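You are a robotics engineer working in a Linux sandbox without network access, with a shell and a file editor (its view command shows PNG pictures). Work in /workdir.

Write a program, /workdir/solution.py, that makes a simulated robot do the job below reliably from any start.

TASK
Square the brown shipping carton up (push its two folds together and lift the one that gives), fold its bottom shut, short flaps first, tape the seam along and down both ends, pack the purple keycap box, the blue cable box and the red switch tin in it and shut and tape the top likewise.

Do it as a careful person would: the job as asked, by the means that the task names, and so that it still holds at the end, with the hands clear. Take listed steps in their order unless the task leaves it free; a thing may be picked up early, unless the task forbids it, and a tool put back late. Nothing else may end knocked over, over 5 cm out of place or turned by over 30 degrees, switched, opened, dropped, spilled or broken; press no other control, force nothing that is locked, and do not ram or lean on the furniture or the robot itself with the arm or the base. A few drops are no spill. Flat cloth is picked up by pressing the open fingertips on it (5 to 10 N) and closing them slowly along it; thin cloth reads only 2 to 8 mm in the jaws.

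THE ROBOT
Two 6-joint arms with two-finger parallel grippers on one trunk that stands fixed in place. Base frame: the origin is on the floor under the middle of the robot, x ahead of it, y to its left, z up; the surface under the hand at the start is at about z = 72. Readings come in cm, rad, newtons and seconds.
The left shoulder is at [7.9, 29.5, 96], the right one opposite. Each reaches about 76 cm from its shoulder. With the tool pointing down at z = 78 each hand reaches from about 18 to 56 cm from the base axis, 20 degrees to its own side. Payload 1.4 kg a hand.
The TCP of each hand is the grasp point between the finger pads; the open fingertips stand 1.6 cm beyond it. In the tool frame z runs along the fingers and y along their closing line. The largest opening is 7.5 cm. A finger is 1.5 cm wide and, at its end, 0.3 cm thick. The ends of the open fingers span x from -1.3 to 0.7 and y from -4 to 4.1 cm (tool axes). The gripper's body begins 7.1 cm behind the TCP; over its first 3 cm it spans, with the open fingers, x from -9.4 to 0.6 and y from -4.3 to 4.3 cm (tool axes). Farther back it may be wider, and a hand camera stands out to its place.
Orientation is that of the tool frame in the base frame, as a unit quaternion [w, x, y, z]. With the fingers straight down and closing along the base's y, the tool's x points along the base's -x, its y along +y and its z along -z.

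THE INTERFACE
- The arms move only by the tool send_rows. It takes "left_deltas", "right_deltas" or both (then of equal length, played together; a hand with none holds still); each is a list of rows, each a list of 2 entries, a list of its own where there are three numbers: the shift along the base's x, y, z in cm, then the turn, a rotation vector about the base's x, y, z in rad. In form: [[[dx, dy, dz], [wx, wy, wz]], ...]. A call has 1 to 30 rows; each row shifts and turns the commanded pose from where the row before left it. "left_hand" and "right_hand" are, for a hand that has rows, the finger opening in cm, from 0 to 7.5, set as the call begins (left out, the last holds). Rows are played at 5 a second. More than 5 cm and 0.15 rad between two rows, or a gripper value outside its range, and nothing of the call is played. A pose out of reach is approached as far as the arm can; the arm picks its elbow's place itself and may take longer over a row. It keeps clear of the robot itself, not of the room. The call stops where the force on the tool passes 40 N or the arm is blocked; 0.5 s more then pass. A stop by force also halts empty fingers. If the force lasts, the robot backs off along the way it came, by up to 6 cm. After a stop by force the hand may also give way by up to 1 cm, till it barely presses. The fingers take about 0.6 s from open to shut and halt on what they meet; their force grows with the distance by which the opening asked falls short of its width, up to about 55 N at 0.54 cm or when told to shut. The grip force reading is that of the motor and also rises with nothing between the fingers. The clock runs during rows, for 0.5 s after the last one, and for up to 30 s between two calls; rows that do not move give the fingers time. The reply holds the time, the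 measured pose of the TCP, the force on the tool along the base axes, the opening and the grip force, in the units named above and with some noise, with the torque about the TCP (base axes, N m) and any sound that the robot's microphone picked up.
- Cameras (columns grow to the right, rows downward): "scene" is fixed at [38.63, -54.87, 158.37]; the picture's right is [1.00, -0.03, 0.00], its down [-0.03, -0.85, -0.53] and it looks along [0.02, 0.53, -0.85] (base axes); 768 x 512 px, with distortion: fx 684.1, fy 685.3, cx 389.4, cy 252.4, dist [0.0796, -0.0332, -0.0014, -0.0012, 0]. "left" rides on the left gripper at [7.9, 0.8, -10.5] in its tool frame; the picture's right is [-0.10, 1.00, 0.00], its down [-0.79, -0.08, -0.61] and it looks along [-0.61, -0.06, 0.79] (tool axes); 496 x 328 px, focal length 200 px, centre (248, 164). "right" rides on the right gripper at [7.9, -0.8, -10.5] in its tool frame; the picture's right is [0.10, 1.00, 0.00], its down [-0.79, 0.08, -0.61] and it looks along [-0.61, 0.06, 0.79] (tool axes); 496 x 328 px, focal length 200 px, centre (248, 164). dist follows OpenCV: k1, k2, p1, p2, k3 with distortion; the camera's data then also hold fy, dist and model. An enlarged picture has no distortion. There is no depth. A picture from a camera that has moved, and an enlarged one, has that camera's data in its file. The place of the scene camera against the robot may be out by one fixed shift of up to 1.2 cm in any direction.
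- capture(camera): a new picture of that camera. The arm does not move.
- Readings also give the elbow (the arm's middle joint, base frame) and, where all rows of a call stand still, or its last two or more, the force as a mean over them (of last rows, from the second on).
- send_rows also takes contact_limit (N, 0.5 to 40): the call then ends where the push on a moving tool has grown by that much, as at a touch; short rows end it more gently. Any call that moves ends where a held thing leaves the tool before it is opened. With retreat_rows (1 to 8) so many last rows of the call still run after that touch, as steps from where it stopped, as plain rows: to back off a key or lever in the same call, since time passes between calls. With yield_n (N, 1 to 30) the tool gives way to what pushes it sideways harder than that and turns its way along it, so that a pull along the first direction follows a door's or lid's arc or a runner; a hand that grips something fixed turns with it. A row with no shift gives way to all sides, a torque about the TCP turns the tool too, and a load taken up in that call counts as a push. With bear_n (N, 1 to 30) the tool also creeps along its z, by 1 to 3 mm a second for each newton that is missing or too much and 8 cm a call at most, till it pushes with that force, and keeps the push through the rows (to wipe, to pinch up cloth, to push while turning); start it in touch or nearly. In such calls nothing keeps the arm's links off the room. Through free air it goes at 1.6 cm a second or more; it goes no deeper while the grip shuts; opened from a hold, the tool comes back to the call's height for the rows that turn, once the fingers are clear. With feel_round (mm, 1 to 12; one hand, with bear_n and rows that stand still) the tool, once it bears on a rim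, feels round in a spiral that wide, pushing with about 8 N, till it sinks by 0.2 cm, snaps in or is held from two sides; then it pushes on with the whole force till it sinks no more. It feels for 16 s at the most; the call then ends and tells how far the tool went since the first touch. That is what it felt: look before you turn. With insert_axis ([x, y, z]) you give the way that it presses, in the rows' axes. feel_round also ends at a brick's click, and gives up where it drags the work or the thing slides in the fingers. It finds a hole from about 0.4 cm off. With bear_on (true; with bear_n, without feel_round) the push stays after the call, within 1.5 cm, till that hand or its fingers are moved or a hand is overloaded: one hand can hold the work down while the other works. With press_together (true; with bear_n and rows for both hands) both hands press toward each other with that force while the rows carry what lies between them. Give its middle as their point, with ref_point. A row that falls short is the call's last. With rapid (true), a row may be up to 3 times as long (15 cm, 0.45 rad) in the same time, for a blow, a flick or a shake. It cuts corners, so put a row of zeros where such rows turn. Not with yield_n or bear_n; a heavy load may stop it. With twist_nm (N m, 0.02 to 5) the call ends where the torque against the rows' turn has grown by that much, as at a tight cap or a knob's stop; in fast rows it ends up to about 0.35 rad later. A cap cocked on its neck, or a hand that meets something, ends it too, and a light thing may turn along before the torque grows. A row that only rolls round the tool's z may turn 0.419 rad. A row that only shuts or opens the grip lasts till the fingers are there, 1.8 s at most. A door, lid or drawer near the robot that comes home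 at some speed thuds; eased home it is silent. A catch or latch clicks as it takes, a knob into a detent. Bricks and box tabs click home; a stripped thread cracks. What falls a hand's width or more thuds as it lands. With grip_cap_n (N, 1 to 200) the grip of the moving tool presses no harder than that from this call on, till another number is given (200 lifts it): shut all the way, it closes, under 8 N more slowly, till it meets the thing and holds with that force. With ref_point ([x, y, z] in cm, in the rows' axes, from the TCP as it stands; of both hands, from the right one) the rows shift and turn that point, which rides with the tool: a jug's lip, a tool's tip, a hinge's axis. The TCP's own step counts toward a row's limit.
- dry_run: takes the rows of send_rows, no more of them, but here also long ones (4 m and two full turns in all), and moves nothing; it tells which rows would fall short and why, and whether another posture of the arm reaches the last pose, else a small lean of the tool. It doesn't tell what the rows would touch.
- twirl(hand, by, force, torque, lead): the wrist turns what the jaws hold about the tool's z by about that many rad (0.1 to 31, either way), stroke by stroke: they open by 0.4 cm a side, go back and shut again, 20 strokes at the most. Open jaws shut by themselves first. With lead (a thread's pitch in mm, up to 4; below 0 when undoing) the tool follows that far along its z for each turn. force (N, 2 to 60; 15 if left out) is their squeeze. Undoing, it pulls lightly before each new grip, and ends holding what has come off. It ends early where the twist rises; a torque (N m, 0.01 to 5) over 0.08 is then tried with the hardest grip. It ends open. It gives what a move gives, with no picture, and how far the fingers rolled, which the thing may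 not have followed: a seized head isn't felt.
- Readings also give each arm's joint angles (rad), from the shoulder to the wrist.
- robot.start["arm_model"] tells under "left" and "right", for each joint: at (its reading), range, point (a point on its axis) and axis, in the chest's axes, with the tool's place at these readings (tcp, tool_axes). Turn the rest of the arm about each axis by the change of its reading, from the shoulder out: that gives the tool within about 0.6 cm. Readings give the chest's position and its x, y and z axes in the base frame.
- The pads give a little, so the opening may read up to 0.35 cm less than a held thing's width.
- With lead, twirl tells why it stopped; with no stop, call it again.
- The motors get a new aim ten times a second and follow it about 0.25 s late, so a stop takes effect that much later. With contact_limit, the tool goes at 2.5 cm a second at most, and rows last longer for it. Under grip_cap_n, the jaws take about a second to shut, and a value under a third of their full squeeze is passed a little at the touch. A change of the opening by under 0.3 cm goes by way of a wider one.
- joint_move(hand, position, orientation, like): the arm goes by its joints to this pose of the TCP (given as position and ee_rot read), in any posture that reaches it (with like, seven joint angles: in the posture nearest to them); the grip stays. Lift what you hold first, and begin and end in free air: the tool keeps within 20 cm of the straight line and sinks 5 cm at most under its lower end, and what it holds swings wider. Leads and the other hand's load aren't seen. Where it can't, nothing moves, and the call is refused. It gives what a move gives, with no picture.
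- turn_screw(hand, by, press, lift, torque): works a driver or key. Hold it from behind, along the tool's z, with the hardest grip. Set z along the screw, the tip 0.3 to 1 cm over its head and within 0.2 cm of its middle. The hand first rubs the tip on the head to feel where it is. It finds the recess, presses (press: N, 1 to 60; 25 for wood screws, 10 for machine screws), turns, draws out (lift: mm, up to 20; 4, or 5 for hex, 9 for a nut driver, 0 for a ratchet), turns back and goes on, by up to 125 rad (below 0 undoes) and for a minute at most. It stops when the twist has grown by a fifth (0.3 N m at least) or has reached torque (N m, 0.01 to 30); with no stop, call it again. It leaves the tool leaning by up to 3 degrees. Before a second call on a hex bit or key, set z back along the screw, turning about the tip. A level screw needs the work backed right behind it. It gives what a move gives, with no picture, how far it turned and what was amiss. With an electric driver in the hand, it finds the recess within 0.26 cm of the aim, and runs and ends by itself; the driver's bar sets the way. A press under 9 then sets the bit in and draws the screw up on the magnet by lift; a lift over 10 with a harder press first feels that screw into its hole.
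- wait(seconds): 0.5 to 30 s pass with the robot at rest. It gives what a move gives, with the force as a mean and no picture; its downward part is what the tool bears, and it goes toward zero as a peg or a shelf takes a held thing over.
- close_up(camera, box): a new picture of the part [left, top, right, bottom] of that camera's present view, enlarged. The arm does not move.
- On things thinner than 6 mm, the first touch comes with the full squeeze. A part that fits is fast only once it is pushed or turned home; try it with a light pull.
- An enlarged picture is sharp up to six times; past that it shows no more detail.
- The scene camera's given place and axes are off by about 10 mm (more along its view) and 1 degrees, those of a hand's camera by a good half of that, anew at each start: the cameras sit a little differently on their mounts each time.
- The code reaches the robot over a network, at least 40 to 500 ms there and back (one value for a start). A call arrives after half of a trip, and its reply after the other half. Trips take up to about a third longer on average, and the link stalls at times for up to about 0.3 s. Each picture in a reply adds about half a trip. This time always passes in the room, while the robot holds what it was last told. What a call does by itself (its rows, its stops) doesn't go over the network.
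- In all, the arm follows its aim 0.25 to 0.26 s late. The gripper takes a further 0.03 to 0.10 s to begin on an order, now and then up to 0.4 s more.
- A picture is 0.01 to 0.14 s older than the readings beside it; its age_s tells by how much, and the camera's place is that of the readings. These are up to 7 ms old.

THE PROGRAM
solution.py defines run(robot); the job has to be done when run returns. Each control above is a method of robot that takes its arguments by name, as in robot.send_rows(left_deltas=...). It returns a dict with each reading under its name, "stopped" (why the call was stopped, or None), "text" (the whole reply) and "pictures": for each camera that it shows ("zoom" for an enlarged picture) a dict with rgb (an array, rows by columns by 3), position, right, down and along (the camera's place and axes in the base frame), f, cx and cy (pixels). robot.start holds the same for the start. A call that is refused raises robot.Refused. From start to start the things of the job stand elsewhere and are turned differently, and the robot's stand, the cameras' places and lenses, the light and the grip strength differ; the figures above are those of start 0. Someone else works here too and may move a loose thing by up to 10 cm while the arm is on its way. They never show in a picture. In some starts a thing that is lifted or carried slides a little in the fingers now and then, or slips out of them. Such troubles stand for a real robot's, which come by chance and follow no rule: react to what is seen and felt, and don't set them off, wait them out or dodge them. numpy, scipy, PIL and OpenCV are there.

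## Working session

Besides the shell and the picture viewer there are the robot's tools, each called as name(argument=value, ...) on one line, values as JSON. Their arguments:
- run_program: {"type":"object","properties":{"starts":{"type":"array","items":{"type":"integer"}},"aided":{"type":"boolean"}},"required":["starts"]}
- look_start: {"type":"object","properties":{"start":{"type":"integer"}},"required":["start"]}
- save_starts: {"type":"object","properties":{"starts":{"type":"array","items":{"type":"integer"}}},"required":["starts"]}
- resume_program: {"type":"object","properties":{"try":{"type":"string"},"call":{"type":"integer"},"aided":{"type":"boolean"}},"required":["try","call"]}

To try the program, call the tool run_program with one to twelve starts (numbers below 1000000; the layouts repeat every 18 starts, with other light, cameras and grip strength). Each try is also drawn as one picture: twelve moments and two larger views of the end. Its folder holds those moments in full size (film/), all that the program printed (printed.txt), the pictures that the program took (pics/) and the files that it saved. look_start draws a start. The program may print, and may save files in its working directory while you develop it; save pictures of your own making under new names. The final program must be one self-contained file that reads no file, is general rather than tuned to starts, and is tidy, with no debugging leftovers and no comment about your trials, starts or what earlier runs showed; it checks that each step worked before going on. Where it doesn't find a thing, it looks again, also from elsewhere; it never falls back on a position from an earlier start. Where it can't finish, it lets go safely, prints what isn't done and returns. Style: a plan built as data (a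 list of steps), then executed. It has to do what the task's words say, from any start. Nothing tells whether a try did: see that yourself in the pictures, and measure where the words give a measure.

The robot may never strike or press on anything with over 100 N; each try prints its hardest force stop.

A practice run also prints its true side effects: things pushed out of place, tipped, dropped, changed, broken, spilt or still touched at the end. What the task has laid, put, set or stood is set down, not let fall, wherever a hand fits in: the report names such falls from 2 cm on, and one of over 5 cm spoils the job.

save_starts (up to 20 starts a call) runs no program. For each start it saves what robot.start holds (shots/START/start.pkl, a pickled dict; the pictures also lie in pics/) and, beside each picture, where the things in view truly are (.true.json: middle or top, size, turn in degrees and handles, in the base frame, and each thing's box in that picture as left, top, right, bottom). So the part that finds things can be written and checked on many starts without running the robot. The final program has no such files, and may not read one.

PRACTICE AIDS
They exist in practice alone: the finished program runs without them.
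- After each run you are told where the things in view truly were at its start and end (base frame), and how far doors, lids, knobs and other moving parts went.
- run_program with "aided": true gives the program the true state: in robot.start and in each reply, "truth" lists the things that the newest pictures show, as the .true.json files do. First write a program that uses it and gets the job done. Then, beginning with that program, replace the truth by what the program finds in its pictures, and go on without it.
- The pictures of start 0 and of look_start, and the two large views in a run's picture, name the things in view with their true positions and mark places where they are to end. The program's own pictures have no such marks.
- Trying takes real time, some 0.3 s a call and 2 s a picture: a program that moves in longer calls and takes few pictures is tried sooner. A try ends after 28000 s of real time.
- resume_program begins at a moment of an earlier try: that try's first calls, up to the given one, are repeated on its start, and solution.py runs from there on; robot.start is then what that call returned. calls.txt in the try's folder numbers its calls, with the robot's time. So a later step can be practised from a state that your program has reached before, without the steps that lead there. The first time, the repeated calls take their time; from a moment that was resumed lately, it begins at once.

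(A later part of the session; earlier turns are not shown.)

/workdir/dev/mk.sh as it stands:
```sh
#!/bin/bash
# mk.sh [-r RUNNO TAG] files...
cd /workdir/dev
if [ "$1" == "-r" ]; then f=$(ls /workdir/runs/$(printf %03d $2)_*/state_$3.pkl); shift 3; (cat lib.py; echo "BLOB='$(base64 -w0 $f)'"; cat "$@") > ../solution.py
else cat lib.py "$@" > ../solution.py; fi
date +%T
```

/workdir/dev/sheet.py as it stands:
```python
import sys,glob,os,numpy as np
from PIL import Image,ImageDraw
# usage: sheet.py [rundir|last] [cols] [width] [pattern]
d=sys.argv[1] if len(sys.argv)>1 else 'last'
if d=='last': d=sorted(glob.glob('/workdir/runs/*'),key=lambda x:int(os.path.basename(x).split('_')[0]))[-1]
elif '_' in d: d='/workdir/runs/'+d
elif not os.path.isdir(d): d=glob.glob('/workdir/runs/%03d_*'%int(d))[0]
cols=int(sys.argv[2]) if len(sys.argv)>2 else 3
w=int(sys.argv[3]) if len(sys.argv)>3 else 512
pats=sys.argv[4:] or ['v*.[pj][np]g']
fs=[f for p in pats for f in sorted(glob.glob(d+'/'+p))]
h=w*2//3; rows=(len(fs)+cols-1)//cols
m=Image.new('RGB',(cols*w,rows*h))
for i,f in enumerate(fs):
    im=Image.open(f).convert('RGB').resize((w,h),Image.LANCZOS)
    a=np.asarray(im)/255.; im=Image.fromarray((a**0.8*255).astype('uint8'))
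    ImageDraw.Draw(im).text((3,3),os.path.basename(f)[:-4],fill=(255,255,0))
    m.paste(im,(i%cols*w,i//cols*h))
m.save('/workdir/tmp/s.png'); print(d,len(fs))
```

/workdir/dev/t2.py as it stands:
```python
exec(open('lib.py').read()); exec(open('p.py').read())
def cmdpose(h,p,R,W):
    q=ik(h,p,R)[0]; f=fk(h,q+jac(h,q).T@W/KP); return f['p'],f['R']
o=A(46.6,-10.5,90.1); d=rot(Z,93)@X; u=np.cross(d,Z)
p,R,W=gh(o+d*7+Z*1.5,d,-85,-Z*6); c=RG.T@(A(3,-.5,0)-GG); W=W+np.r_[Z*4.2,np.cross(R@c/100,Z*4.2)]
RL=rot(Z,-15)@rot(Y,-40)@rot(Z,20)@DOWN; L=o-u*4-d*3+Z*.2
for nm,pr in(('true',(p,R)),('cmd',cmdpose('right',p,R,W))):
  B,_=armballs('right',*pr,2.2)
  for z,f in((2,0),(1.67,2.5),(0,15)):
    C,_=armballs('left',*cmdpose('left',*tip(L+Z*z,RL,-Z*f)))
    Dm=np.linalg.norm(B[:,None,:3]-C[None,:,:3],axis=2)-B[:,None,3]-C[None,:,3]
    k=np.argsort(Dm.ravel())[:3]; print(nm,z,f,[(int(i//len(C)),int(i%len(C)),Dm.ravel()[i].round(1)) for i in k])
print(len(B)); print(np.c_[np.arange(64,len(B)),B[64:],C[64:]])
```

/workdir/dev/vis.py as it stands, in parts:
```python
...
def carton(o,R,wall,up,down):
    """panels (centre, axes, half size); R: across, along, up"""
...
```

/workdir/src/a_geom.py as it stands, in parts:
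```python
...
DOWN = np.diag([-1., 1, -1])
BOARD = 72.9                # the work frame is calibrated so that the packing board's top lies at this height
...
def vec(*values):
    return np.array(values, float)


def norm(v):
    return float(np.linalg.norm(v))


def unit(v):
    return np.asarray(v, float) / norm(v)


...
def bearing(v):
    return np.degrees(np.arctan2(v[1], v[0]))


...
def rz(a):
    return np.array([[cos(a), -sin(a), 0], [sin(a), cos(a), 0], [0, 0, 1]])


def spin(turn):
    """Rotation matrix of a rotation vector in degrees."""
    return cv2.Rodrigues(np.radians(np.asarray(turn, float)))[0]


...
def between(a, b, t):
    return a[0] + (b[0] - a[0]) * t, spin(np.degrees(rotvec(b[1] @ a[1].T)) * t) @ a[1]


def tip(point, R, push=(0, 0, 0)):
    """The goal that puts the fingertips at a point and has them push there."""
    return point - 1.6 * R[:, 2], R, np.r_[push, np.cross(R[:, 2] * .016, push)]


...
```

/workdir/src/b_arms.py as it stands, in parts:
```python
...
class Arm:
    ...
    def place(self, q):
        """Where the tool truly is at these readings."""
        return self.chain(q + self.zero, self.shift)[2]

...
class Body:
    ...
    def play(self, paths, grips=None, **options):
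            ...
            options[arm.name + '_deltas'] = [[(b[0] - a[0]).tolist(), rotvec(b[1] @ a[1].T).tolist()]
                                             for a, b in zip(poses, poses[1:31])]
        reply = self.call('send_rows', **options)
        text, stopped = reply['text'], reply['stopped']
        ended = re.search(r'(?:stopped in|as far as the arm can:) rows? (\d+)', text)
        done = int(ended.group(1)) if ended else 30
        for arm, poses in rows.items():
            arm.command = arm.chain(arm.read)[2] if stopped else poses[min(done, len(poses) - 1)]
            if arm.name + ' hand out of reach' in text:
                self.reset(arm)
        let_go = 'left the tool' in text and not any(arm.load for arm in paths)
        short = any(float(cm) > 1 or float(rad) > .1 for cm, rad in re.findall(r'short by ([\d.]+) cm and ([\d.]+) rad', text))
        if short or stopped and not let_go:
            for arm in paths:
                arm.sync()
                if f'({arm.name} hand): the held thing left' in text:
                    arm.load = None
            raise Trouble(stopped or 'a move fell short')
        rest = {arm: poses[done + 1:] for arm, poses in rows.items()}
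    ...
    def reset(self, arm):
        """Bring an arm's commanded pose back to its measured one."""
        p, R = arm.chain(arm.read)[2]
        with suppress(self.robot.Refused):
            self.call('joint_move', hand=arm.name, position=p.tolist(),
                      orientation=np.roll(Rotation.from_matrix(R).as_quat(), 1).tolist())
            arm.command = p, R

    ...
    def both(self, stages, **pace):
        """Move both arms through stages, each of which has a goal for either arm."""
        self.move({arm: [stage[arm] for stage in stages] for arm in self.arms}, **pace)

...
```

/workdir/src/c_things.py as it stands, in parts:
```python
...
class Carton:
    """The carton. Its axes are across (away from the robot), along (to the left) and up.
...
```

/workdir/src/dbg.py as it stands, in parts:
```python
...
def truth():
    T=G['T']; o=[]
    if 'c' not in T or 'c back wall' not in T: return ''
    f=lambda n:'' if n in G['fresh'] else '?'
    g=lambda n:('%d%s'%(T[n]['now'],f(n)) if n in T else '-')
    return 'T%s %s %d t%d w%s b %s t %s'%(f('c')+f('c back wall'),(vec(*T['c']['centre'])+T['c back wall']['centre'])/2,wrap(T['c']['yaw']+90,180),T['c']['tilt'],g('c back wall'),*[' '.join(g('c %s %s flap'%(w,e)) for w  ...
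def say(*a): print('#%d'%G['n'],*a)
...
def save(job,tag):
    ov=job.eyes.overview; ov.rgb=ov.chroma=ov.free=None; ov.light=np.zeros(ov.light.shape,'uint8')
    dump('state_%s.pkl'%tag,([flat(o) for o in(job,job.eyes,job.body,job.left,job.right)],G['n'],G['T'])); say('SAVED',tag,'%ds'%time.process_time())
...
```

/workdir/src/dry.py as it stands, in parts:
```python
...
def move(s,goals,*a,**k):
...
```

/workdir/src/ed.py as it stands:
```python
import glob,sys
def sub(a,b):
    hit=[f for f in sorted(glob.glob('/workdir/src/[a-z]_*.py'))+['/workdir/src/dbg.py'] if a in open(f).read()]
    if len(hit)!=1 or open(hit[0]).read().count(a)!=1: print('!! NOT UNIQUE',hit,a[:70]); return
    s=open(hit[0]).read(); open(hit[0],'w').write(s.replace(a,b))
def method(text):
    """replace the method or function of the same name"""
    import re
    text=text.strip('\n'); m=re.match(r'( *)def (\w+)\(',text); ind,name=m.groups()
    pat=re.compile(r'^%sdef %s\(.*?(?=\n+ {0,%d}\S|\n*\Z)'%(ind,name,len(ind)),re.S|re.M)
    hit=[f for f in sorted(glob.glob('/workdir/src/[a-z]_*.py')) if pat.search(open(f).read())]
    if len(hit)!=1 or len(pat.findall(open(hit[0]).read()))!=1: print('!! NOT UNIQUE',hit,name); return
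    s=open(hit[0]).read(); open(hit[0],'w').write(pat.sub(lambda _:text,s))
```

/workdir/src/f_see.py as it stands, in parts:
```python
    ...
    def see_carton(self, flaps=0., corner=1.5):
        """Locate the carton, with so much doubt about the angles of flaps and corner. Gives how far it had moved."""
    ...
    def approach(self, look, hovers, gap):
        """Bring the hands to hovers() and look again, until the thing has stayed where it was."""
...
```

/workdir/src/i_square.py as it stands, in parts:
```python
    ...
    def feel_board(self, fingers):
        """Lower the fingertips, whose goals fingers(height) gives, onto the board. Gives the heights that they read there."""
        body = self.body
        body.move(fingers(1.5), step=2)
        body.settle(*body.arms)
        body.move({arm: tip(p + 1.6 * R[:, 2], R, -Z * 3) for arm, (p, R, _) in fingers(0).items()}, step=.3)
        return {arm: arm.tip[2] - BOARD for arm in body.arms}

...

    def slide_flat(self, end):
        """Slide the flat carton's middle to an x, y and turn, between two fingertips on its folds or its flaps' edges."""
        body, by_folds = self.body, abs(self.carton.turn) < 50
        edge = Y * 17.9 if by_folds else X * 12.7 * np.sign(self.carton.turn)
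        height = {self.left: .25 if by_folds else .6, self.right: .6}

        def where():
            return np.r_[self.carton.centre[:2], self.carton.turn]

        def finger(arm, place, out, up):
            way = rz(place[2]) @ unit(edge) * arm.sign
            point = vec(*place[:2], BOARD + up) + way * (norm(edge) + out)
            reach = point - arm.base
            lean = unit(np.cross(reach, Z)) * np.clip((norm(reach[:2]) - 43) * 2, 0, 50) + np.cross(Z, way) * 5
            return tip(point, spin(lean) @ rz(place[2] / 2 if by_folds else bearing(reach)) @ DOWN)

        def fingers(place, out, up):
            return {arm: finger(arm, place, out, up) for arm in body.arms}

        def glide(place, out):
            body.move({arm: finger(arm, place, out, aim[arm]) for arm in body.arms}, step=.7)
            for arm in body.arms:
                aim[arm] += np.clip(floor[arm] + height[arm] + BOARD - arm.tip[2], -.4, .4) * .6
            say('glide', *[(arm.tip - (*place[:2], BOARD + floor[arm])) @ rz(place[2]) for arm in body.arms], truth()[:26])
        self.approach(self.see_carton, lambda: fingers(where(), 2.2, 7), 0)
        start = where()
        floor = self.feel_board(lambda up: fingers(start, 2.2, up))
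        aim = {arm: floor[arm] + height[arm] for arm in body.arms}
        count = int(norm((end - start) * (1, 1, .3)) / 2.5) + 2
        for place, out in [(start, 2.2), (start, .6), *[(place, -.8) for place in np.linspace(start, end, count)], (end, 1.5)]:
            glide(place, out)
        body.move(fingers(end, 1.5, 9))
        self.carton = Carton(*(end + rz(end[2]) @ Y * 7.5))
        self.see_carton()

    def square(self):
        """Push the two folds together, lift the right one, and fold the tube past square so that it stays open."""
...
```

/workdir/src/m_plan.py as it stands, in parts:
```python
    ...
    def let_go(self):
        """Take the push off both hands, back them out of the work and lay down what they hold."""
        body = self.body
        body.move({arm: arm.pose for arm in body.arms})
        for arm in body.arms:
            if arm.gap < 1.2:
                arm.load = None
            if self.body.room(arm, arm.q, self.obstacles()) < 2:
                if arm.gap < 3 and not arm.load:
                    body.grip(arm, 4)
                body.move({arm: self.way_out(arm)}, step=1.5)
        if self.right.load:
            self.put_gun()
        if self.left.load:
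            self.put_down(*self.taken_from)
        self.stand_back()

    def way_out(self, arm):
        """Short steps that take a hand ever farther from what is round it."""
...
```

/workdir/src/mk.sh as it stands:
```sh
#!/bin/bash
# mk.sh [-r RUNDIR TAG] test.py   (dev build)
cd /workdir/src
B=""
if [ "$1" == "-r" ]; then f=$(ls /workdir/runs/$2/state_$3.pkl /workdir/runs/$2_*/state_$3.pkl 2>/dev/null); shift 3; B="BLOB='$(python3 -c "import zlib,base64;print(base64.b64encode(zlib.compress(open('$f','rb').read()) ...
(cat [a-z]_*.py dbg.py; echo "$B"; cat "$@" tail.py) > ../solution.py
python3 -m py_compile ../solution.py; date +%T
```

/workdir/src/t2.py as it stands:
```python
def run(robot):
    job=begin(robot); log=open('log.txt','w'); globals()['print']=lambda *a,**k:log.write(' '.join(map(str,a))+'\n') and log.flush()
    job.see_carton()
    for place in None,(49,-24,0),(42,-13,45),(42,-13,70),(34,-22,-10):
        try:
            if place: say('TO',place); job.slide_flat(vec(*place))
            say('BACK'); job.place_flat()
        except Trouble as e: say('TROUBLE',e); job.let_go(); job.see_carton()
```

resume_program(try="runs/059_start19", call=103, aided=true)

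```text
start 19: the program ran to its end; ended at 535 s after 263 calls; force stops 0; side effects: order carton back bottom is still touched; picture: runs/060_start19/film.png
truly, at the start (base frame, cm): brown shipping carton middle [32.3, -9.1, 73.1], turned -92.0 degrees; purple keycap box middle [34.6, 15.6, 74.4], turned 166.0 degrees; brown shipping carton inside top [28.1, -8.9, 80.7], turned -92.0 degrees; blue cable box middle [49.7, 6.5, 74.7], turned -175.0 degrees; red switch tin middle [48.9, 23.9, 74.7], turned 150.0 degrees; brown shipping carton left wall middle [32.4, -6.1, 73.7], turned to 2.0 degrees (shut 90.0, open 0.0); brown shipping carton left bottom flap middle [24.2, -5.8, 73.7], turned to 0.0 degrees (shut 90.0, open 0.0); brown shipping carton front bottom flap middle [23.7, -8.8, 73.1], turned to 0.0 degrees (shut 90.0, open 0.0); packing board middle [37.0, -15.3, 72.4], turned -92.0 degrees; brown shipping carton back wall middle [31.7, -24.1, 74.0], turned to 178.0 degrees (shut 90.0, open 0.0); brown shipping carton left top flap middle [40.6, -6.4, 73.7], turned to 0.0 degrees (shut 90.0, open 0.0); brown shipping carton front top flap middle [40.9, -9.4, 73.1], turned to 0.0 degrees (shut 90.0, open 0.0); brown shipping carton back bottom flap middle [23.1, -23.7, 74.0], turned to 0.0 degrees (shut 90.0, open 0.0); brown shipping carton back top flap middle [40.4, -24.4, 74.0], turned to 0.0 degrees (shut 90.0, open 0.0); brown shipping carton right wall middle [31.6, -27.1, 73.3], turned to 2.0 degrees (shut 90.0, open 0.0); brown shipping carton right bottom flap middle [23.4, -26.8, 73.3], turned to -0.0 degrees (shut 90.0, open 0.0)
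truly, at the end (base frame, cm): purple keycap box middle [25.5, 31.2, 73.5], turned 89.0 degrees; brown shipping carton inside top [33.9, -12.4, 80.7], turned -88.0 degrees; blue cable box middle [50.9, 32.6, 73.8], turned 179.0 degrees; red switch tin middle [48.9, 23.9, 74.6], turned 150.0 degrees; brown shipping carton back top flap middle [47.4, -26.8, 74.0], turned to 0.5 degrees (shut 90.0, open 0.0); brown shipping carton back bottom flap middle [30.1, -27.5, 74.0], turned to 0.1 degrees (shut 90.0, open 0.0); brown shipping carton front top flap middle [46.7, -11.8, 73.1], turned to 0.1 degrees (shut 90.0, open 0.0); brown shipping carton front bottom flap middle [29.5, -12.6, 73.1], turned to 0.4 degrees (shut 90.0, open 0.0); brown shipping carton right top flap middle [47.1, -29.8, 73.3], turned to -0.1 degrees (shut 90.0, open 0.0); brown shipping carton right bottom flap middle [30.6, -30.5, 73.3], turned to 0.2 degrees (shut 90.0, open 0.0); brown shipping carton left top flap middle [46.2, -8.8, 73.7], turned to 0.2 degrees (shut 90.0, open 0.0); brown shipping carton left bottom flap middle [29.7, -9.5, 73.7], turned to 0.0 degrees (shut 90.0, open 0.0); brown shipping carton back wall middle [38.8, -27.2, 74.0], turned to 178.0 degrees (shut 90.0, open 0.0); packing board middle [37.0, -15.3, 72.4], turned -92.0 degrees; brown shipping carton right wall middle [38.9, -30.2, 73.3], turned to 2.0 degrees (shut 90.0, open 0.0); brown shipping carton left wall middle [38.0, -9.2, 73.7], turned to 2.0 degrees (shut 90.0, open 0.0)
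truly, parts that move: brown shipping carton left wall turns from 90 (shut) to 0 (open) degrees: 2 at the start, 2 to 2.1 on the way, 2 at the end; brown shipping carton left bottom flap turns from 90 (shut) to 0 (open) degrees: 0 at the start, 0 to 0 on the way, 0 at the end; brown shipping carton front bottom flap turns from 90 (shut) to 0 (open) degrees: 0 at the start, 0 to 0.4 on the way, 0.4 at the end; brown shipping carton back wall turns from 90 (shut) to 0 (open) degrees: 178 at the start, 177.9 to 178 on the way, 178 at the end; brown shipping carton left top flap turns from 90 (shut) to 0 (open) degrees: 0 at the start, 0 to 0.4 on the way, 0.2 at the end; brown shipping carton front top flap turns from 90 (shut) to 0 (open) degrees: 0 at the start, 0 to 0.1 on the way, 0.1 at the end; brown shipping carton back bottom flap turns from 90 (shut) to 0 (open) degrees: 0 at the start, 0 to 0.5 on the way, 0.1 at the end; brown shipping carton back top flap turns from 90 (shut) to 0 (open) degrees: 0 at the start, -0.1 to 0.5 on the way, 0.5 at the end
```

```bash
cd /workdir; cut -c1-110 runs/060_start19/log.txt | sed 's/  */ /g' | awk 'NR<48 || !/glide/' | head -90
```

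```text
#105 see [ 32. -17.3 73.6] -2 w177 [-0. 0. -0. -0.] 1.00 63 T [ 32. -16.6 73.5] -2 t0 w178 b 0 0 0? 0? t 
#105 BACK
#110 see [ 31.9 -17. 73.4] -2 w177 [-0. 0. -0. -0.] 0.93 158 T [ 32. -16.6 73.5] -2 t0 w178 b 0 0 0 0 t 0
#114 glide [-0.1 20.7 -0. ] [ -0.4 -19.7 0.4] T [ 32. -16.6 73.5] -2 t
#115 glide [ 0.4 18.7 0.5] [ -0.2 -18.2 0.5] T [ 32. -16.5 73.5] -2 t
#116 glide [ 0.4 17.8 0.6] [ 0.2 -17.5 0.5] T [ 32. -15.9 73.5] -1 t
#117 glide [-0.5 17.7 0.6] [ 0.2 -17.5 0.9] T [ 33.4 -15.6 73.7] 2 t0
#118 glide [-0.6 17.4 0.6] [ -0.4 -17.5 0.8] T [ 34.4 -15.3 73.5] 3 t0
#119 glide [-1. 17.2 0.5] [ -0.4 -17.4 0.7] T [ 35.5 -15.1 73.5] 5 t0
#120 glide [-1.4 17. 0.5] [ -0.1 -17.3 0.7] T [ 36.7 -14.9 73.5] 8 t0
#121 glide [-1.4 16.6 0.5] [ -0.4 -17.3 0.6] T [ 37.2 -14.9 73.5] 8 t0
#122 glide [-0.3 17.9 0.5] [ -0. -19.1 0.6] T [ 37.2 -14.7 73.5] 8 t0
#126 see [ 37.4 -15.2 73.4] 7 w177 [ 0. 0. 0. -0.] 0.99 221 T [ 37.2 -14.7 73.5] 8 t0 w178 b 0 0 0 0? t 0 
#131 see [ 37.3 -15.2 73.5] 7 w178 [0. 0. 0. 0.] 0.94 190 T [ 37.2 -14.7 73.5] 8 t0 w178 b 0 0 0 0? t 0 0 0 
#135 glide [-0.5 20.1 -0. ] [ -0.3 -20.3 0.3] T [ 37.2 -14.7 73.5] 8 t0
#136 glide [ 0.1 18.1 0.7] [ -0.4 -18.7 0.2] T [ 37.2 -14.7 73.5] 8 t0
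#137 glide [ 0. 16.7 0.5] [ -0.2 -17.6 0.4] T [ 37.2 -13.9 73.5] 8 t0
#138 glide [-0.4 16.6 0.5] [ -0. -17.4 1.2] T [ 37.3 -14.1 73.5] 7 t0
#139 glide [-0.8 16.7 0.5] [ -0.1 -17.3 1.1] T [ 37.5 -14.1 73.5] 6 t0
#140 glide [-0.6 16.4 0.5] [ -0.2 -17.3 0.8] T [ 37.7 -14.1 73.5] 4 t0
#141 glide [ 0.2 18. 0.4] [ -0.2 -19.8 0.8] T [ 37.7 -13.9 73.5] 4 t0
#145 see [ 37.8 -14.4 73.5] 3 w178 [ 0. 0. 0. -0.] 0.97 218 T [ 37.7 -13.9 73.5] 4 t0 w178 b 0 0 0 0? t 0 
#145 TO (49, -24, 0)
#150 see [ 37.8 -14.3 73.4] 3 w178 [0. 0. 0. 0.] 0.94 184 T [ 37.7 -13.9 73.5] 4 t0 w178 b 0 0 0 0? t 0 0 0 
#154 glide [-0.4 20.2 -0. ] [ -0.6 -19.5 0.2] T [ 37.7 -13.9 73.5] 4 t0
#155 glide [ 0.1 18.4 0.6] [ -0.4 -18.1 0.3] T [ 37.8 -13.7 73.5] 4 t0
#156 glide [ 0.1 17.2 0.6] [ -0.1 -17. 0.5] T [ 37.8 -12.7 73.5] 5 t0
#157 glide [-0.5 17.4 0.6] [ -0.2 -16.6 1.2] T [ 38. -12.9 73.5] 5 t0
#158 glide [-0.6 17.2 0.6] [ -0.1 -16.5 1. ] T [ 38.6 -13.9 73.5] 2 t0
#159 glide [-0.8 17.3 0.7] [ -0.2 -16.5 0.8] T [ 39.4 -14.9 73.5] 0 t0
#160 glide [-0.8 16.9 0.7] [ -0.3 -16.5 0.6] T [ 40.5 -16.3 73.5] -2 t
#161 glide [-0.2 16.5 0.8] [ -0.2 -16.6 0.7] T [ 41.8 -17.8 73.5] -5 t
#162 glide [-0.1 16.4 0.8] [ 0.2 -16.5 0.6] T [ 42.3 -18.3 73.5] -7 t
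#163 glide [ 0.1 17.2 0.9] [ 0.4 -18.3 0.7] T [ 42.3 -18.3 73.5] -7 t
#167 see [ 49.8 -24. 73.6] 2 w177 [ 0. 0. -0. -0.] 0.04 9 T? [ 42.3 -18.2 73.5] -7 t0 w178 b 0 0? 0 0 t 0 
#170 see [ 42.4 -18.8 73.6] -7 w177 [0. 0. 0. 0.] 0.99 188 T? [ 42.3 -18.2 73.5] -7 t0 w178 b 0 0? 0 0 t 0 0
#170 BACK
#170 TO (42, -13, 45)
#175 see [ 42.4 -18.7 73.4] -7 w178 [-0. 0. -0. 0.] 0.95 176 T [ 42.3 -18.2 73.5] -7 t0 w178 b 0 0 0 0 t 0
#179 glide [-0.4 19.8 0. ] [ -0.5 -19.7 0.2] T [ 42.3 -18.2 73.5] -7 t
#180 glide [-0.4 18.5 0.2] [ -0.7 -18.2 0.5] T [ 42.4 -18.1 73.5] -7 t
#181 glide [-0.4 18.2 0.1] [ -0.6 -18. 0.4] T [ 42.4 -17.9 73.5] -7 t
#182 glide [-0.1 18.5 0.1] [ 0.2 -17.7 1.1] T [ 42.9 -16.9 73.9] 2 t1
#183 glide [-0.2 18.6 0.2] [ 0.2 -17.8 1. ] T [ 42.7 -16. 73.8] 9 t1
#184 glide [-0.4 18.7 0.3] [ 0.3 -17.8 0.8] T [ 42.5 -15.2 73.7] 17 t
#185 glide [-0.2 18.6 0.3] [ 0.2 -18.1 0.7] T [ 42.4 -14.4 73.7] 24 t
#186 glide [-0.1 18.7 0.3] [ 0.5 -18.2 0.6] T [ 42.4 -13.5 73.6] 31 t
#193 see [ 42.5 -12.4 73.5] 45 w178 [ 0. -0. -0. -0.] 0.95 220 T [ 42.3 -11.9 73.5] 46 t0 w178 b 0 0 0 0 t 0
#193 BACK
#197 see [ 42.5 -12.4 73.4] 45 w178 [ 0. -0. -0. -0.] 0.96 170 T [ 42.3 -11.9 73.5] 46 t0 w178 b 0 0 0 0 t 0
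#214 see [ 42.1 -14.1 73.4] 2 w178 [0. 0. 0. 0.] 0.12 25 T? [ 41.8 -10.8 73.5] 29 t0 w178 b 0 0 0 0 t 0? 0 0
#217 see [ 41.9 -11.2 73.4] 28 w178 [ 0. 0. -0. 0.] 0.97 237 T? [ 41.8 -10.8 73.5] 29 t0 w178 b 0 0 0 0 t 
#222 see [ 41.9 -11.2 73.4] 29 w178 [ 0. 0. -0. -0.] 0.95 187 T [ 41.8 -10.8 73.5] 29 t0 w178 b 0 0 0 0 t 0
#237 see [ 42.2 -12.9 73.5] 18 w178 [ 0. 0. -0. -0.] 0.98 224 T [ 42. -12.4 73.5] 19 t0 w178 b 0 0 0 0 t 0
#242 see [ 42.1 -13. 73.5] 18 w178 [ 0. 0. -0. -0.] 0.98 189 T [ 42. -12.4 73.5] 19 t0 w178 b 0 0 0 0 t 0
#256 see [ 41.9 -11.6 73.4] 16 w178 [ 0. 0. -0. -0.] 0.98 232 T? [ 41.8 -11.1 73.5] 17 t0 w178 b 0 0 0 0 t 
#261 see [ 42. -11.5 73.4] 16 w178 [ 0. 0. -0. -0.] 0.96 207 T [ 41.8 -11.1 73.5] 17 t0 w178 b 0 0 0 0 t 0
#275 see [ 41.9 -11.2 73.5] 14 w178 [ 0. 0. -0. -0.] 0.97 227 T? [ 41.9 -10.8 73.5] 14 t0 w178 b 0 0 0 0 t 
#280 see [ 42. -11.1 73.4] 14 w178 [ 0. 0. -0. -0.] 0.95 210 T [ 41.9 -10.8 73.5] 14 t0 w178 b 0 0 0 0 t 0
#294 see [ 43. -15.1 73.5] 12 w178 [ 0. 0. -0. 0.] 0.45 108 T? [41.7 -9.6 73.5] 13 t0 w178 b 0 0 0 0 t 0 0
#297 see [ 41.8 -10. 73.4] 12 w178 [ 0. 0. -0. -0.] 0.97 231 T? [41.7 -9.6 73.5] 13 t0 w178 b 0 0 0 0 t 0 0
#297 TROUBLE the flat carton did not go to its place
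#301 see [ 41.8 -10.1 73.6] 12 w177 [ 0. 0. -0. 0.] 1.00 135 T?? [41.7 -9.6 73.5] 13 t0 w178? b 0? 0? 0? 0?
#301 TO (42, -13, 70)
#306 see [ 41.8 -10.1 73.5] 12 w178 [ 0. 0. -0. 0.] 0.96 218 T [41.7 -9.6 73.5] 13 t0 w178 b 0 0 0 0 t 0 0 
 [319] left hand out of reach, approached as far as the arm can: row 2 (row 2: the arm would meet the robot's
 [321] left hand out of reach, approached as far as the arm can: row 1 (row 1: the arm would meet the robot's
 [323] left hand out of reach, approached as far as the arm can: row 1 (row 1: the arm would meet the robot's
#324 TROUBLE a move fell short
#332 see [ 41.9 -10.8 73.4] 16 w178 [ 0. 0. -0. 0.] 0.06 7 T? [ 41.4 -12.9 73.5] 53 t0 w178? b 0? 0? 0? 0?
#333 see [ 41.5 -13.4 73.6] 53 w177 [-0. 0. -0. -0.] 1.00 137 T? [ 41.4 -12.9 73.5] 53 t0 w178? b 0? 0? 0? 
#333 TO (34, -22, -10)
#338 see [ 41.4 -13.3 73.6] 53 w177 [-0. 0. -0. -0.] 1.00 245 T? [ 41.4 -12.9 73.5] 53 t0 w178 b 0 0 0 0 t 
 [352] right hand out of reach, approached as far as the arm can: row 1 (row 1: the arm would meet the robot'
 [354] right hand out of reach, approached as far as the arm can: row 1 (row 1: the arm would meet the robot'
 [356] left hand out of reach, approached as far as the arm can: row 2 (row 2: the arm would meet the other a
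 [358] left hand out of reach, approached as far as the arm can: row 1 (row 1: the arm would meet the other a
 [360] left hand out of reach, approached as far as the arm can: row 2 (row 2: the arm would meet the other a
#361 TROUBLE a move fell short
 [362] right hand out of reach, approached as far as the arm can: row 1 (row 1: the arm would meet the other 
FAIL #363 Trouble('a move fell short') [('run', 2007), ('let_go', 1829), ('move', 363), ('play', 334)] T? [ 37
```

```bash
cd /workdir/src
cat > /tmp/e.py <<'E'
from ed import *
method('''
    def slide_flat(self, end):
        """Slide the flat carton's middle to an x, y and turn, between two fingertips on its folds or its flaps' edges.

        The left fold is so low that the finger there has to stay on the board.
        """
        body, by_folds = self.body, abs(self.carton.turn) < 50
        edge = Y * 18.2 if by_folds else X * 12.7 * np.sign(self.carton.turn)

        def where():
            return np.r_[(self.carton.centre + self.carton.axes @ unit(edge) * 1.5)[:2], self.carton.turn]

        def finger(arm, place, out, up, press=0):
            way = rz(place[2]) @ unit(edge) * arm.sign
            point = vec(*place[:2], BOARD + up) + way * (norm(edge) + out)
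            reach = point - arm.base
            lean = unit(np.cross(reach, Z)) * np.clip((norm(reach[:2]) - 43) * 2, 0, 50) + np.cross(Z, way) * 5
            return tip(point, spin(lean) @ rz(place[2] / 2 if by_folds else bearing(reach)) @ DOWN, -Z * press)

        def beside(place, up):
            return {self.left: finger(self.left, place, .3, up), self.right: finger(self.right, place, 3.3, up)}

        def clamp(place, left, right):
            return {self.left: finger(self.left, place, left, floor[self.left] + (0 if by_folds else .5), 2 * by_folds),
                    self.right: finger(self.right, place, right, floor[self.right] + (.3 if by_folds else .5))}
        self.approach(self.see_carton, lambda: beside(where(), 7), 0)
        start = where()
        floor = self.feel_board(lambda up: beside(start, up))
        body.both([clamp(start, .3, 3.3), clamp(start, .3, -.5), clamp(start, -1.2, -1.2)], step=.6)
        say('clamped', *[(arm.tip - (*start[:2], BOARD + floor[arm])) @ rz(start[2]) for arm in body.arms], truth()[:26])
        body.both([clamp(place, -1.2, -1.2) for place in np.linspace(start, end, 14)], step=.8)
        say('slid', *[(arm.tip - (*end[:2], BOARD + floor[arm])) @ rz(end[2]) for arm in body.arms], truth()[:26])
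        body.both([clamp(end, .3, .3), clamp(end, 1, 1), {arm: finger(arm, end, 1.5, 9) for arm in body.arms}], step=1)
        self.carton = Carton(*(end + rz(end[2]) @ Y * 7.5))
        self.see_carton()
''')
sub("""            if arm.name + ' hand out of reach' in text:
                self.reset(arm)""","""            if arm.name + ' hand out of reach' in text:
                arm.command = between(poses[done - 1], arm.command, .3)
                self.reset(arm)""")
sub("""        body.move({arm: arm.pose for arm in body.arms})
        for arm in body.arms:""","""        with suppress(Trouble):
            body.move({arm: arm.pose for arm in body.arms})
        for arm in body.arms:""")
sub("""                body.move({arm: self.way_out(arm)}, step=1.5)""","""                with suppress(Trouble):
                    body.move({arm: self.way_out(arm)}, step=1.5)""")
E
PYTHONPATH=. python3 /tmp/e.py; sed -i 's/for place in .*/for place in None,(49,-24,0),(47,-18,48),(34,-26,-10),(43,-13,55):/; s/job.slide_flat(vec(\*place))/job.slide_flat(vec(*place)); place[2]>50 and job.slide_flat(vec(38,-12,86))/' t2.py; ./mk.sh -r 059_start19 3 t2.py; cd ../tmp; python3 ../src/dry.py | cut -c1-120 | tail -8
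```

```text
06:20:30
('slide_flat', 1385) right margin -0.10 [0.0, 1.17, 0.6, 1.07, 0.06, -0.42]
('slide_flat', 1385) right margin -0.10 [0.12, 1.17, 0.6, 1.16, 0.06, -0.37]
```

resume_program(try="runs/059_start19", call=103, aided=true)

```text
start 19: the program ran to its end; ended at 465 s after 170 calls; force stops 0; side effects: none; picture: runs/061_start19/film.png
truly, at the start (base frame, cm): brown shipping carton middle [32.3, -9.1, 73.1], turned -92.0 degrees; purple keycap box middle [34.6, 15.6, 74.4], turned 166.0 degrees; brown shipping carton inside top [28.1, -8.9, 80.7], turned -92.0 degrees; blue cable box middle [49.7, 6.5, 74.7], turned -175.0 degrees; red switch tin middle [48.9, 23.9, 74.7], turned 150.0 degrees; brown shipping carton left wall middle [32.4, -6.1, 73.7], turned to 2.0 degrees (shut 90.0, open 0.0); brown shipping carton left bottom flap middle [24.2, -5.8, 73.7], turned to 0.0 degrees (shut 90.0, open 0.0); brown shipping carton front bottom flap middle [23.7, -8.8, 73.1], turned to 0.0 degrees (shut 90.0, open 0.0); packing board middle [37.0, -15.3, 72.4], turned -92.0 degrees; brown shipping carton back wall middle [31.7, -24.1, 74.0], turned to 178.0 degrees (shut 90.0, open 0.0); brown shipping carton left top flap middle [40.6, -6.4, 73.7], turned to 0.0 degrees (shut 90.0, open 0.0); brown shipping carton front top flap middle [40.9, -9.4, 73.1], turned to 0.0 degrees (shut 90.0, open 0.0); brown shipping carton back bottom flap middle [23.1, -23.7, 74.0], turned to 0.0 degrees (shut 90.0, open 0.0); brown shipping carton back top flap middle [40.4, -24.4, 74.0], turned to 0.0 degrees (shut 90.0, open 0.0); brown shipping carton right wall middle [31.6, -27.1, 73.3], turned to 2.0 degrees (shut 90.0, open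 0.0); brown shipping carton right bottom flap middle [23.4, -26.8, 73.3], turned to -0.0 degrees (shut 90.0, open 0.0)
truly, at the end (base frame, cm): brown shipping carton middle [40.9, -7.1, 73.1], turned -86.0 degrees; purple keycap box middle [25.5, 31.2, 73.5], turned 89.0 degrees; brown shipping carton inside top [36.7, -7.4, 80.7], turned -86.0 degrees; blue cable box middle [50.9, 32.6, 73.8], turned 179.0 degrees; red switch tin middle [48.9, 23.9, 74.6], turned 150.0 degrees; brown shipping carton left wall middle [40.7, -4.1, 73.7], turned to 2.0 degrees (shut 90.0, open 0.0); brown shipping carton right wall middle [42.3, -25.0, 73.3], turned to 2.0 degrees (shut 90.0, open 0.0); brown shipping carton left top flap middle [48.9, -3.4, 73.7], turned to 0.0 degrees (shut 90.0, open 0.0); brown shipping carton right bottom flap middle [34.1, -25.6, 73.3], turned to -0.1 degrees (shut 90.0, open 0.0); brown shipping carton back wall middle [42.1, -22.0, 74.0], turned to 178.0 degrees (shut 90.0, open 0.0); brown shipping carton right top flap middle [50.5, -24.4, 73.3], turned to -0.1 degrees (shut 90.0, open 0.0); brown shipping carton left bottom flap middle [32.5, -4.7, 73.7], turned to -0.1 degrees (shut 90.0, open 0.0); brown shipping carton front top flap middle [49.5, -6.4, 73.1], turned to 0.1 degrees (shut 90.0, open 0.0); brown shipping carton back bottom flap middle [33.4, -22.7, 74.0], turned to 0.5 degrees (shut 90.0, open 0.0); red tape gun middle [37.2, -53.4, 75.8], turned 51.0 degrees; brown shipping carton back top flap middle [50.7, -21.4, 74.0], turned to -0.1 degrees (shut 90.0, open 0.0)
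truly, parts that move: brown shipping carton left wall turns from 90 (shut) to 0 (open) degrees: 2 at the start, 2 to 2.3 on the way, 2 at the end; brown shipping carton left bottom flap turns from 90 (shut) to 0 (open) degrees: 0 at the start, -0.1 to 0 on the way, -0.1 at the end; brown shipping carton front bottom flap turns from 90 (shut) to 0 (open) degrees: 0 at the start, 0 to 0.5 on the way, 0.4 at the end; brown shipping carton back wall turns from 90 (shut) to 0 (open) degrees: 178 at the start, 177.7 to 178 on the way, 178 at the end; brown shipping carton left top flap turns from 90 (shut) to 0 (open) degrees: 0 at the start, 0 to 0 on the way, 0 at the end; brown shipping carton front top flap turns from 90 (shut) to 0 (open) degrees: 0 at the start, 0 to 0.1 on the way, 0.1 at the end; brown shipping carton back bottom flap turns from 90 (shut) to 0 (open) degrees: 0 at the start, 0 to 0.5 on the way, 0.5 at the end; brown shipping carton back top flap turns from 90 (shut) to 0 (open) degrees: 0 at the start, -0.2 to 0.5 on the way, -0.1 at the end
```

```bash
cd /workdir; cut -c1-130 runs/061_start19/log.txt | sed 's/  */ /g' | grep -v ' see ' | head -60
```

```text
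#105 BACK
#114 clamped [-0.2 18.8 -0.2] [ -0.1 -17.6 0. ] T [ 32. -14.4 73.5] -2 t
#115 slid [-3.1 19. -0.3] [ 0.4 -17.5 0.4] T [ 40.5 -14.7 73.7] 6 t0
#119 TO (49, -24, 0)
#128 clamped [-0.4 17.8 -0.2] [ 0. -18.7 0. ] T [ 40.5 -13.6 73.5] 6 t0
#129 slid [-3.6 20.8 -0.2] [ 0. -17.7 0.6] T [ 41.9 -20.3 73.5] -9 t
#133 BACK
#142 clamped [-0.6 18.9 -0. ] [ 0.4 -17.8 -0.3] T [ 42.2 -19.5 73.5] -11 
#143 slid [ 1.3 17.7 0. ] [ 0.3 -18.7 0.1] T [ 42.8 -15.8 73.7] -1 t
#147 TO (47, -18, 48)
#156 clamped [-0.9 18.2 -0.2] [ 0. -17.9 0. ] T [ 42.6 -13.8 73.5] -1 t
#157 slid [ 2.5 19. 0. ] [ 0. -18.3 0.7] T [ 47.4 -16.1 73.5] 42 t
#160 BACK
#168 clamped [ 0.2 19. -0. ] [ -0. -19.3 0. ] T [ 46.4 -15.7 73.6] 45 t
#169 slid [-2.9 18.4 -0.1] [ 2.9 -17.9 0.7] T [ 41.7 -15.2 73.5] 12 t
#173 TO (34, -26, -10)
#182 clamped [-0.5 17.8 -0.2] [ -0.1 -18.6 0. ] T [ 40.8 -13.9 73.5] 7 t0
#183 slid [-0.2 20.3 -0.2] [ 0.6 -16.2 0.6] T [ 37.4 -23.3 73.5] -2 t
#187 BACK
#196 clamped [-1. 18.7 -0. ] [ 0.3 -16.7 -0.4] T [ 37.2 -24.2 73.6] -1 t
#197 slid [-0.5 16.4 -0.1] [ 0.5 -16.7 0.3] T [ 37.2 -24.1 73.5] -1 t
#213 clamped [-0.4 18.9 -0. ] [ -0.1 -17.5 -0.5] T [ 37.3 -21.9 73.5] 0 t0
#214 slid [-0.8 17.4 -0.1] [ 0.4 -19. -0.1] T [ 41.9 -16.3 73.8] 3 t1
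#218 TO (43, -13, 55)
#227 clamped [-0.8 18.5 -0.3] [ 0.3 -17.7 0. ] T [ 41.7 -14.1 73.5] 2 t0
#228 slid [ 0.7 18.8 0.1] [ 0.1 -18.9 0.8] T [ 43. -12.3 73.8] 52 t
#240 clamped [12.8 0.8 0.1] [-12.7 0.3 0.8] T? [ 43.5 -11.5 73.5] 52 
#241 slid [13.4 -0.4 0.4] [-12.3 1. 0.8] T? [41.4 -9.9 73.5] 52 t0 
#245 BACK
#254 clamped [12.5 0.5 -0. ] [-13.1 -0.1 0.7] T [38.5 -9.9 73.5] 84 t0 w
#255 slid [13.3 -0. 0.9] [-12.8 -1.2 0.6] T [ 42.5 -10.9 74. ] 37 t
#268 clamped [-0. 18.9 -0.2] [ -0.3 -18.3 0. ] T [41.7 -9.5 73.5] 36 t0 w
#269 slid [-2.1 19. -0.3] [ 0.8 -17.4 -0.1] T [ 41.5 -14.4 73.5] 5 t0
```

```bash
cd /workdir; sed -i 's/(0 if by_folds else .5), 2 \* by_folds)/(0 if by_folds else .5), 1.2 * by_folds)/' src/i_square.py; python3 dev/sheet.py 059_start20 3 496 'v*_tape.jpg' '../059_start30/v*_tape.jpg' '../059_start33/v*_tape.jpg'
```

```text
/workdir/runs/059_start20 9
```

View /workdir/tmp/s.png

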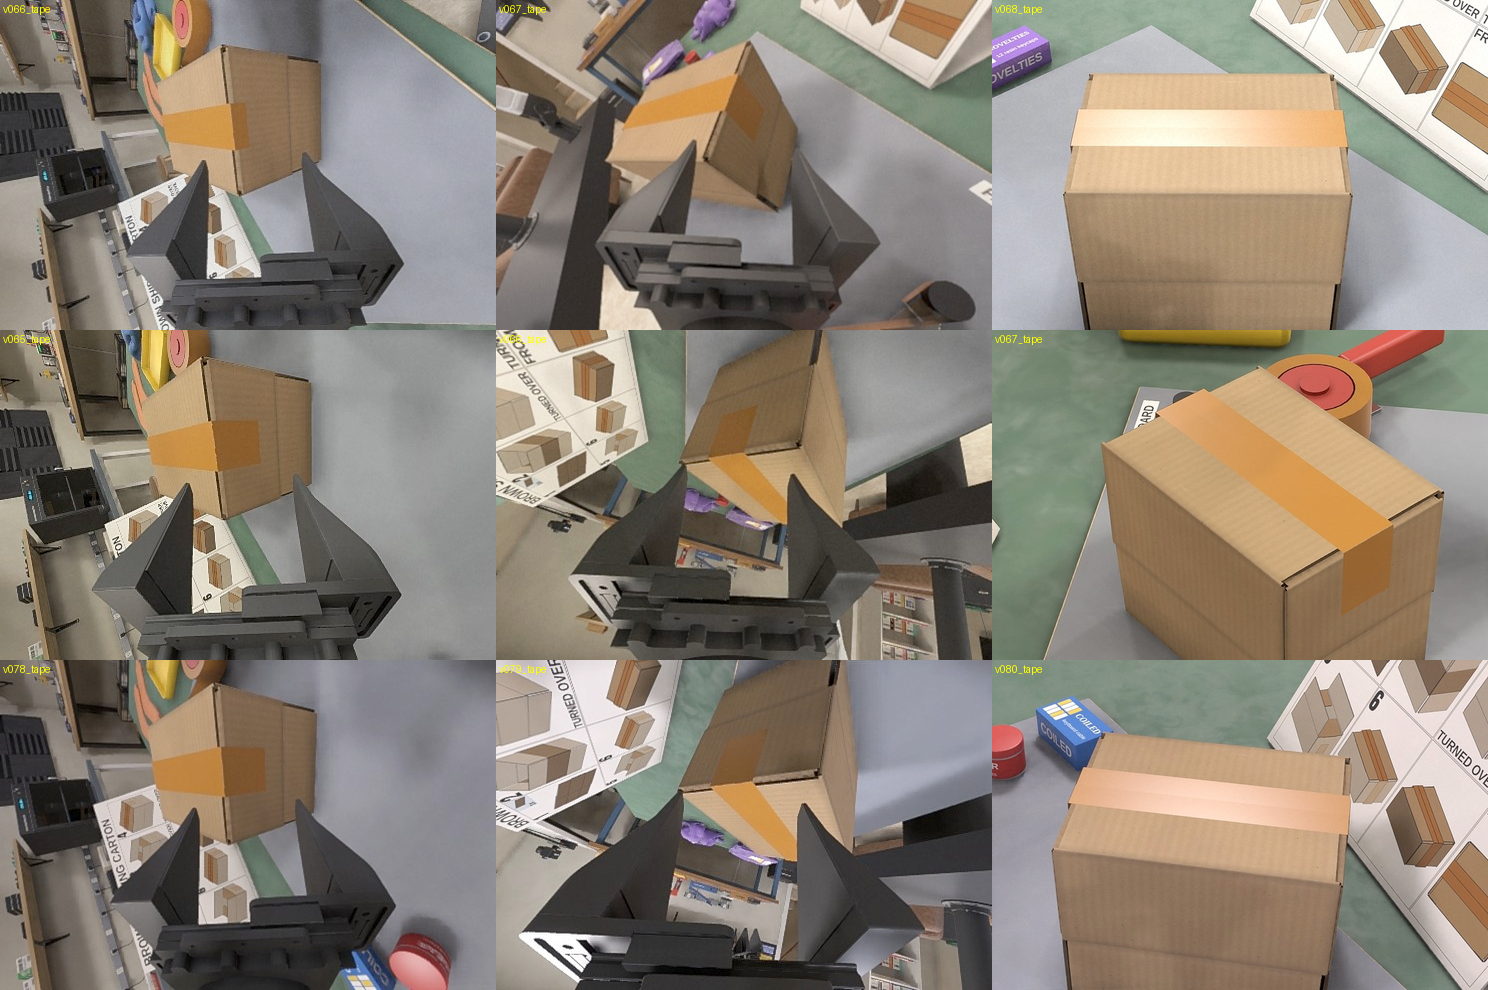

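```bash
cd /workdir; for s in 20 30; do echo == $s; sed -n '/STEP 12/,$p' runs/059_start$s/log.txt | grep -v ' see ' | cut -c1-110 | sed 's/  */ /g' | sed -n '/ 3.0 .* 0 \[/,$p' | head -21; done; python3 - <<'E'
from PIL import Image
import glob
ims=[Image.open(glob.glob('/workdir/runs/059_start%d/v*_end.jpg'%s)[0]) for s in (20,)]
fs=sorted(glob.glob('/workdir/runs/059_start20/v*_end.jpg'))+sorted(glob.glob('/workdir/runs/059_start30/v*_end.jpg'))
m=Image.new('RGB',(1200,800))
for i,f in enumerate(fs): m.paste(Image.open(f).resize((600,400)),(i%2*600,i//2*400))
m.save('/workdir/tmp/s.png')
E
```

```text
== 20
#326 3.0 1.1 0 [0.1 2.6 1.3] [ 1. 0. -7.] rip
#327 5.0 1.3 -25 [0.1 5.1 1.4] [-1. 0. -5.] rip rip
#328 7.0 1.4 -52 [-0.1 6.6 1.2] [-1. 1. -6.] rip
#329 8.8 1.2 -52 [0.1 8.7 1.3] [-0. 0. -6.] rip
#330 9.6 1.3 -52 [-0.2 9.3 1.3] [-0. 0. -6.]
#331 10.4 1.3 -52 [ 0. 11.2 0.4] [ 1. -2. -5.]
#332 11.2 -0.7 -52 [-0.3 11.1 -0.5] [ 2. -4. -2.] rip
#333 11.1 -0.7 -52 [-0.3 10.9 -0.5] [ 3. -8. -3.]
#334 10.9 -2.2 -52 [ 0.6 10.8 -0.6] [ 5. -11. -8.]
#335 10.8 -3.7 -52 [ 1.4 10.7 -0.7] [ 3. -10. -9.]
#336 10.7 -5.2 -52 [ 1.6 10.9 -0.9] [ 1. -9. -11.]
#337 10.9 -6.5 -52 [ 1.7 10.9 -0.9] [ -0. -8. -13.]
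#338 12.9 -5.7 -52 [-1.3 12.8 -5.8] [-2. 1. 0.]
#338 T [ 45.9 -16.2 85.3] 45 t90 w90 b 90 90 90 90 t 0? 0 0 2?
#341 15.0 0.0 -45 [-0.6 15.4 0.1] [ 2. -2. -3.]
#342 14.0 7.0 -20 [-0.3 14.5 7.2] [ 3. -1. -5.]
 [344] heard: snap
#360 SAVED 12 18s
== 30
#302 3.0 1.0 0 [0. 2.6 1.3] [ 2. 0. -7.] rip
#303 5.0 1.3 -25 [0.1 5. 1.5] [ 1. -0. -6.] rip
#304 7.0 1.5 -52 [-0.2 6.7 1.5] [-1. 1. -4.] rip
#305 8.8 1.5 -52 [-0.4 8.2 1.5] [-1. 2. -4.]
#306 9.6 1.5 -52 [-0.4 8.9 1.5] [-1. 1. -4.] rip
#307 10.4 1.5 -52 [-0.2 9.6 1.5] [-1. 2. -4.]
#308 11.2 1.5 -52 [-0.5 11.9 -0.9] [ 1. 0. -1.]
#309 11.9 -0.5 -52 [ 0.2 11.5 -0.7] [ 0. -1. 2.]
#310 11.5 -0.5 -52 [ 0.2 11. -0.6] [ 2. -6. 0.] rip
#311 11.0 -2.0 -52 [ 0.6 10.9 -1.1] [ 4. -9. -3.]
#312 10.9 -3.5 -52 [ 0.6 10.9 -2.3] [ 3. -8. -3.] rip
#313 10.9 -5.0 -52 [ 0.5 10.9 -3.7] [ 1. -6. -2.] rip
#314 10.9 -6.3 -52 [ 0.3 10.9 -4.9] [ 0. -6. -1.]
#315 12.9 -5.5 -52 [-0.5 12.7 -5.4] [-1. 1. 1.]
#315 T [ 46.2 -14.8 85.3] 45 t90 w90 b 90? 90 90 90 t 0? 0 0 0
#318 15.0 0.0 -45 [-0.1 15. 0. ] [-0. 0. -0.]
 [319] heard: snap
#319 14.0 7.0 -20 [ 0.1 14.2 7. ] [-1. 0. 1.] snap
#339 SAVED 12 17s
```

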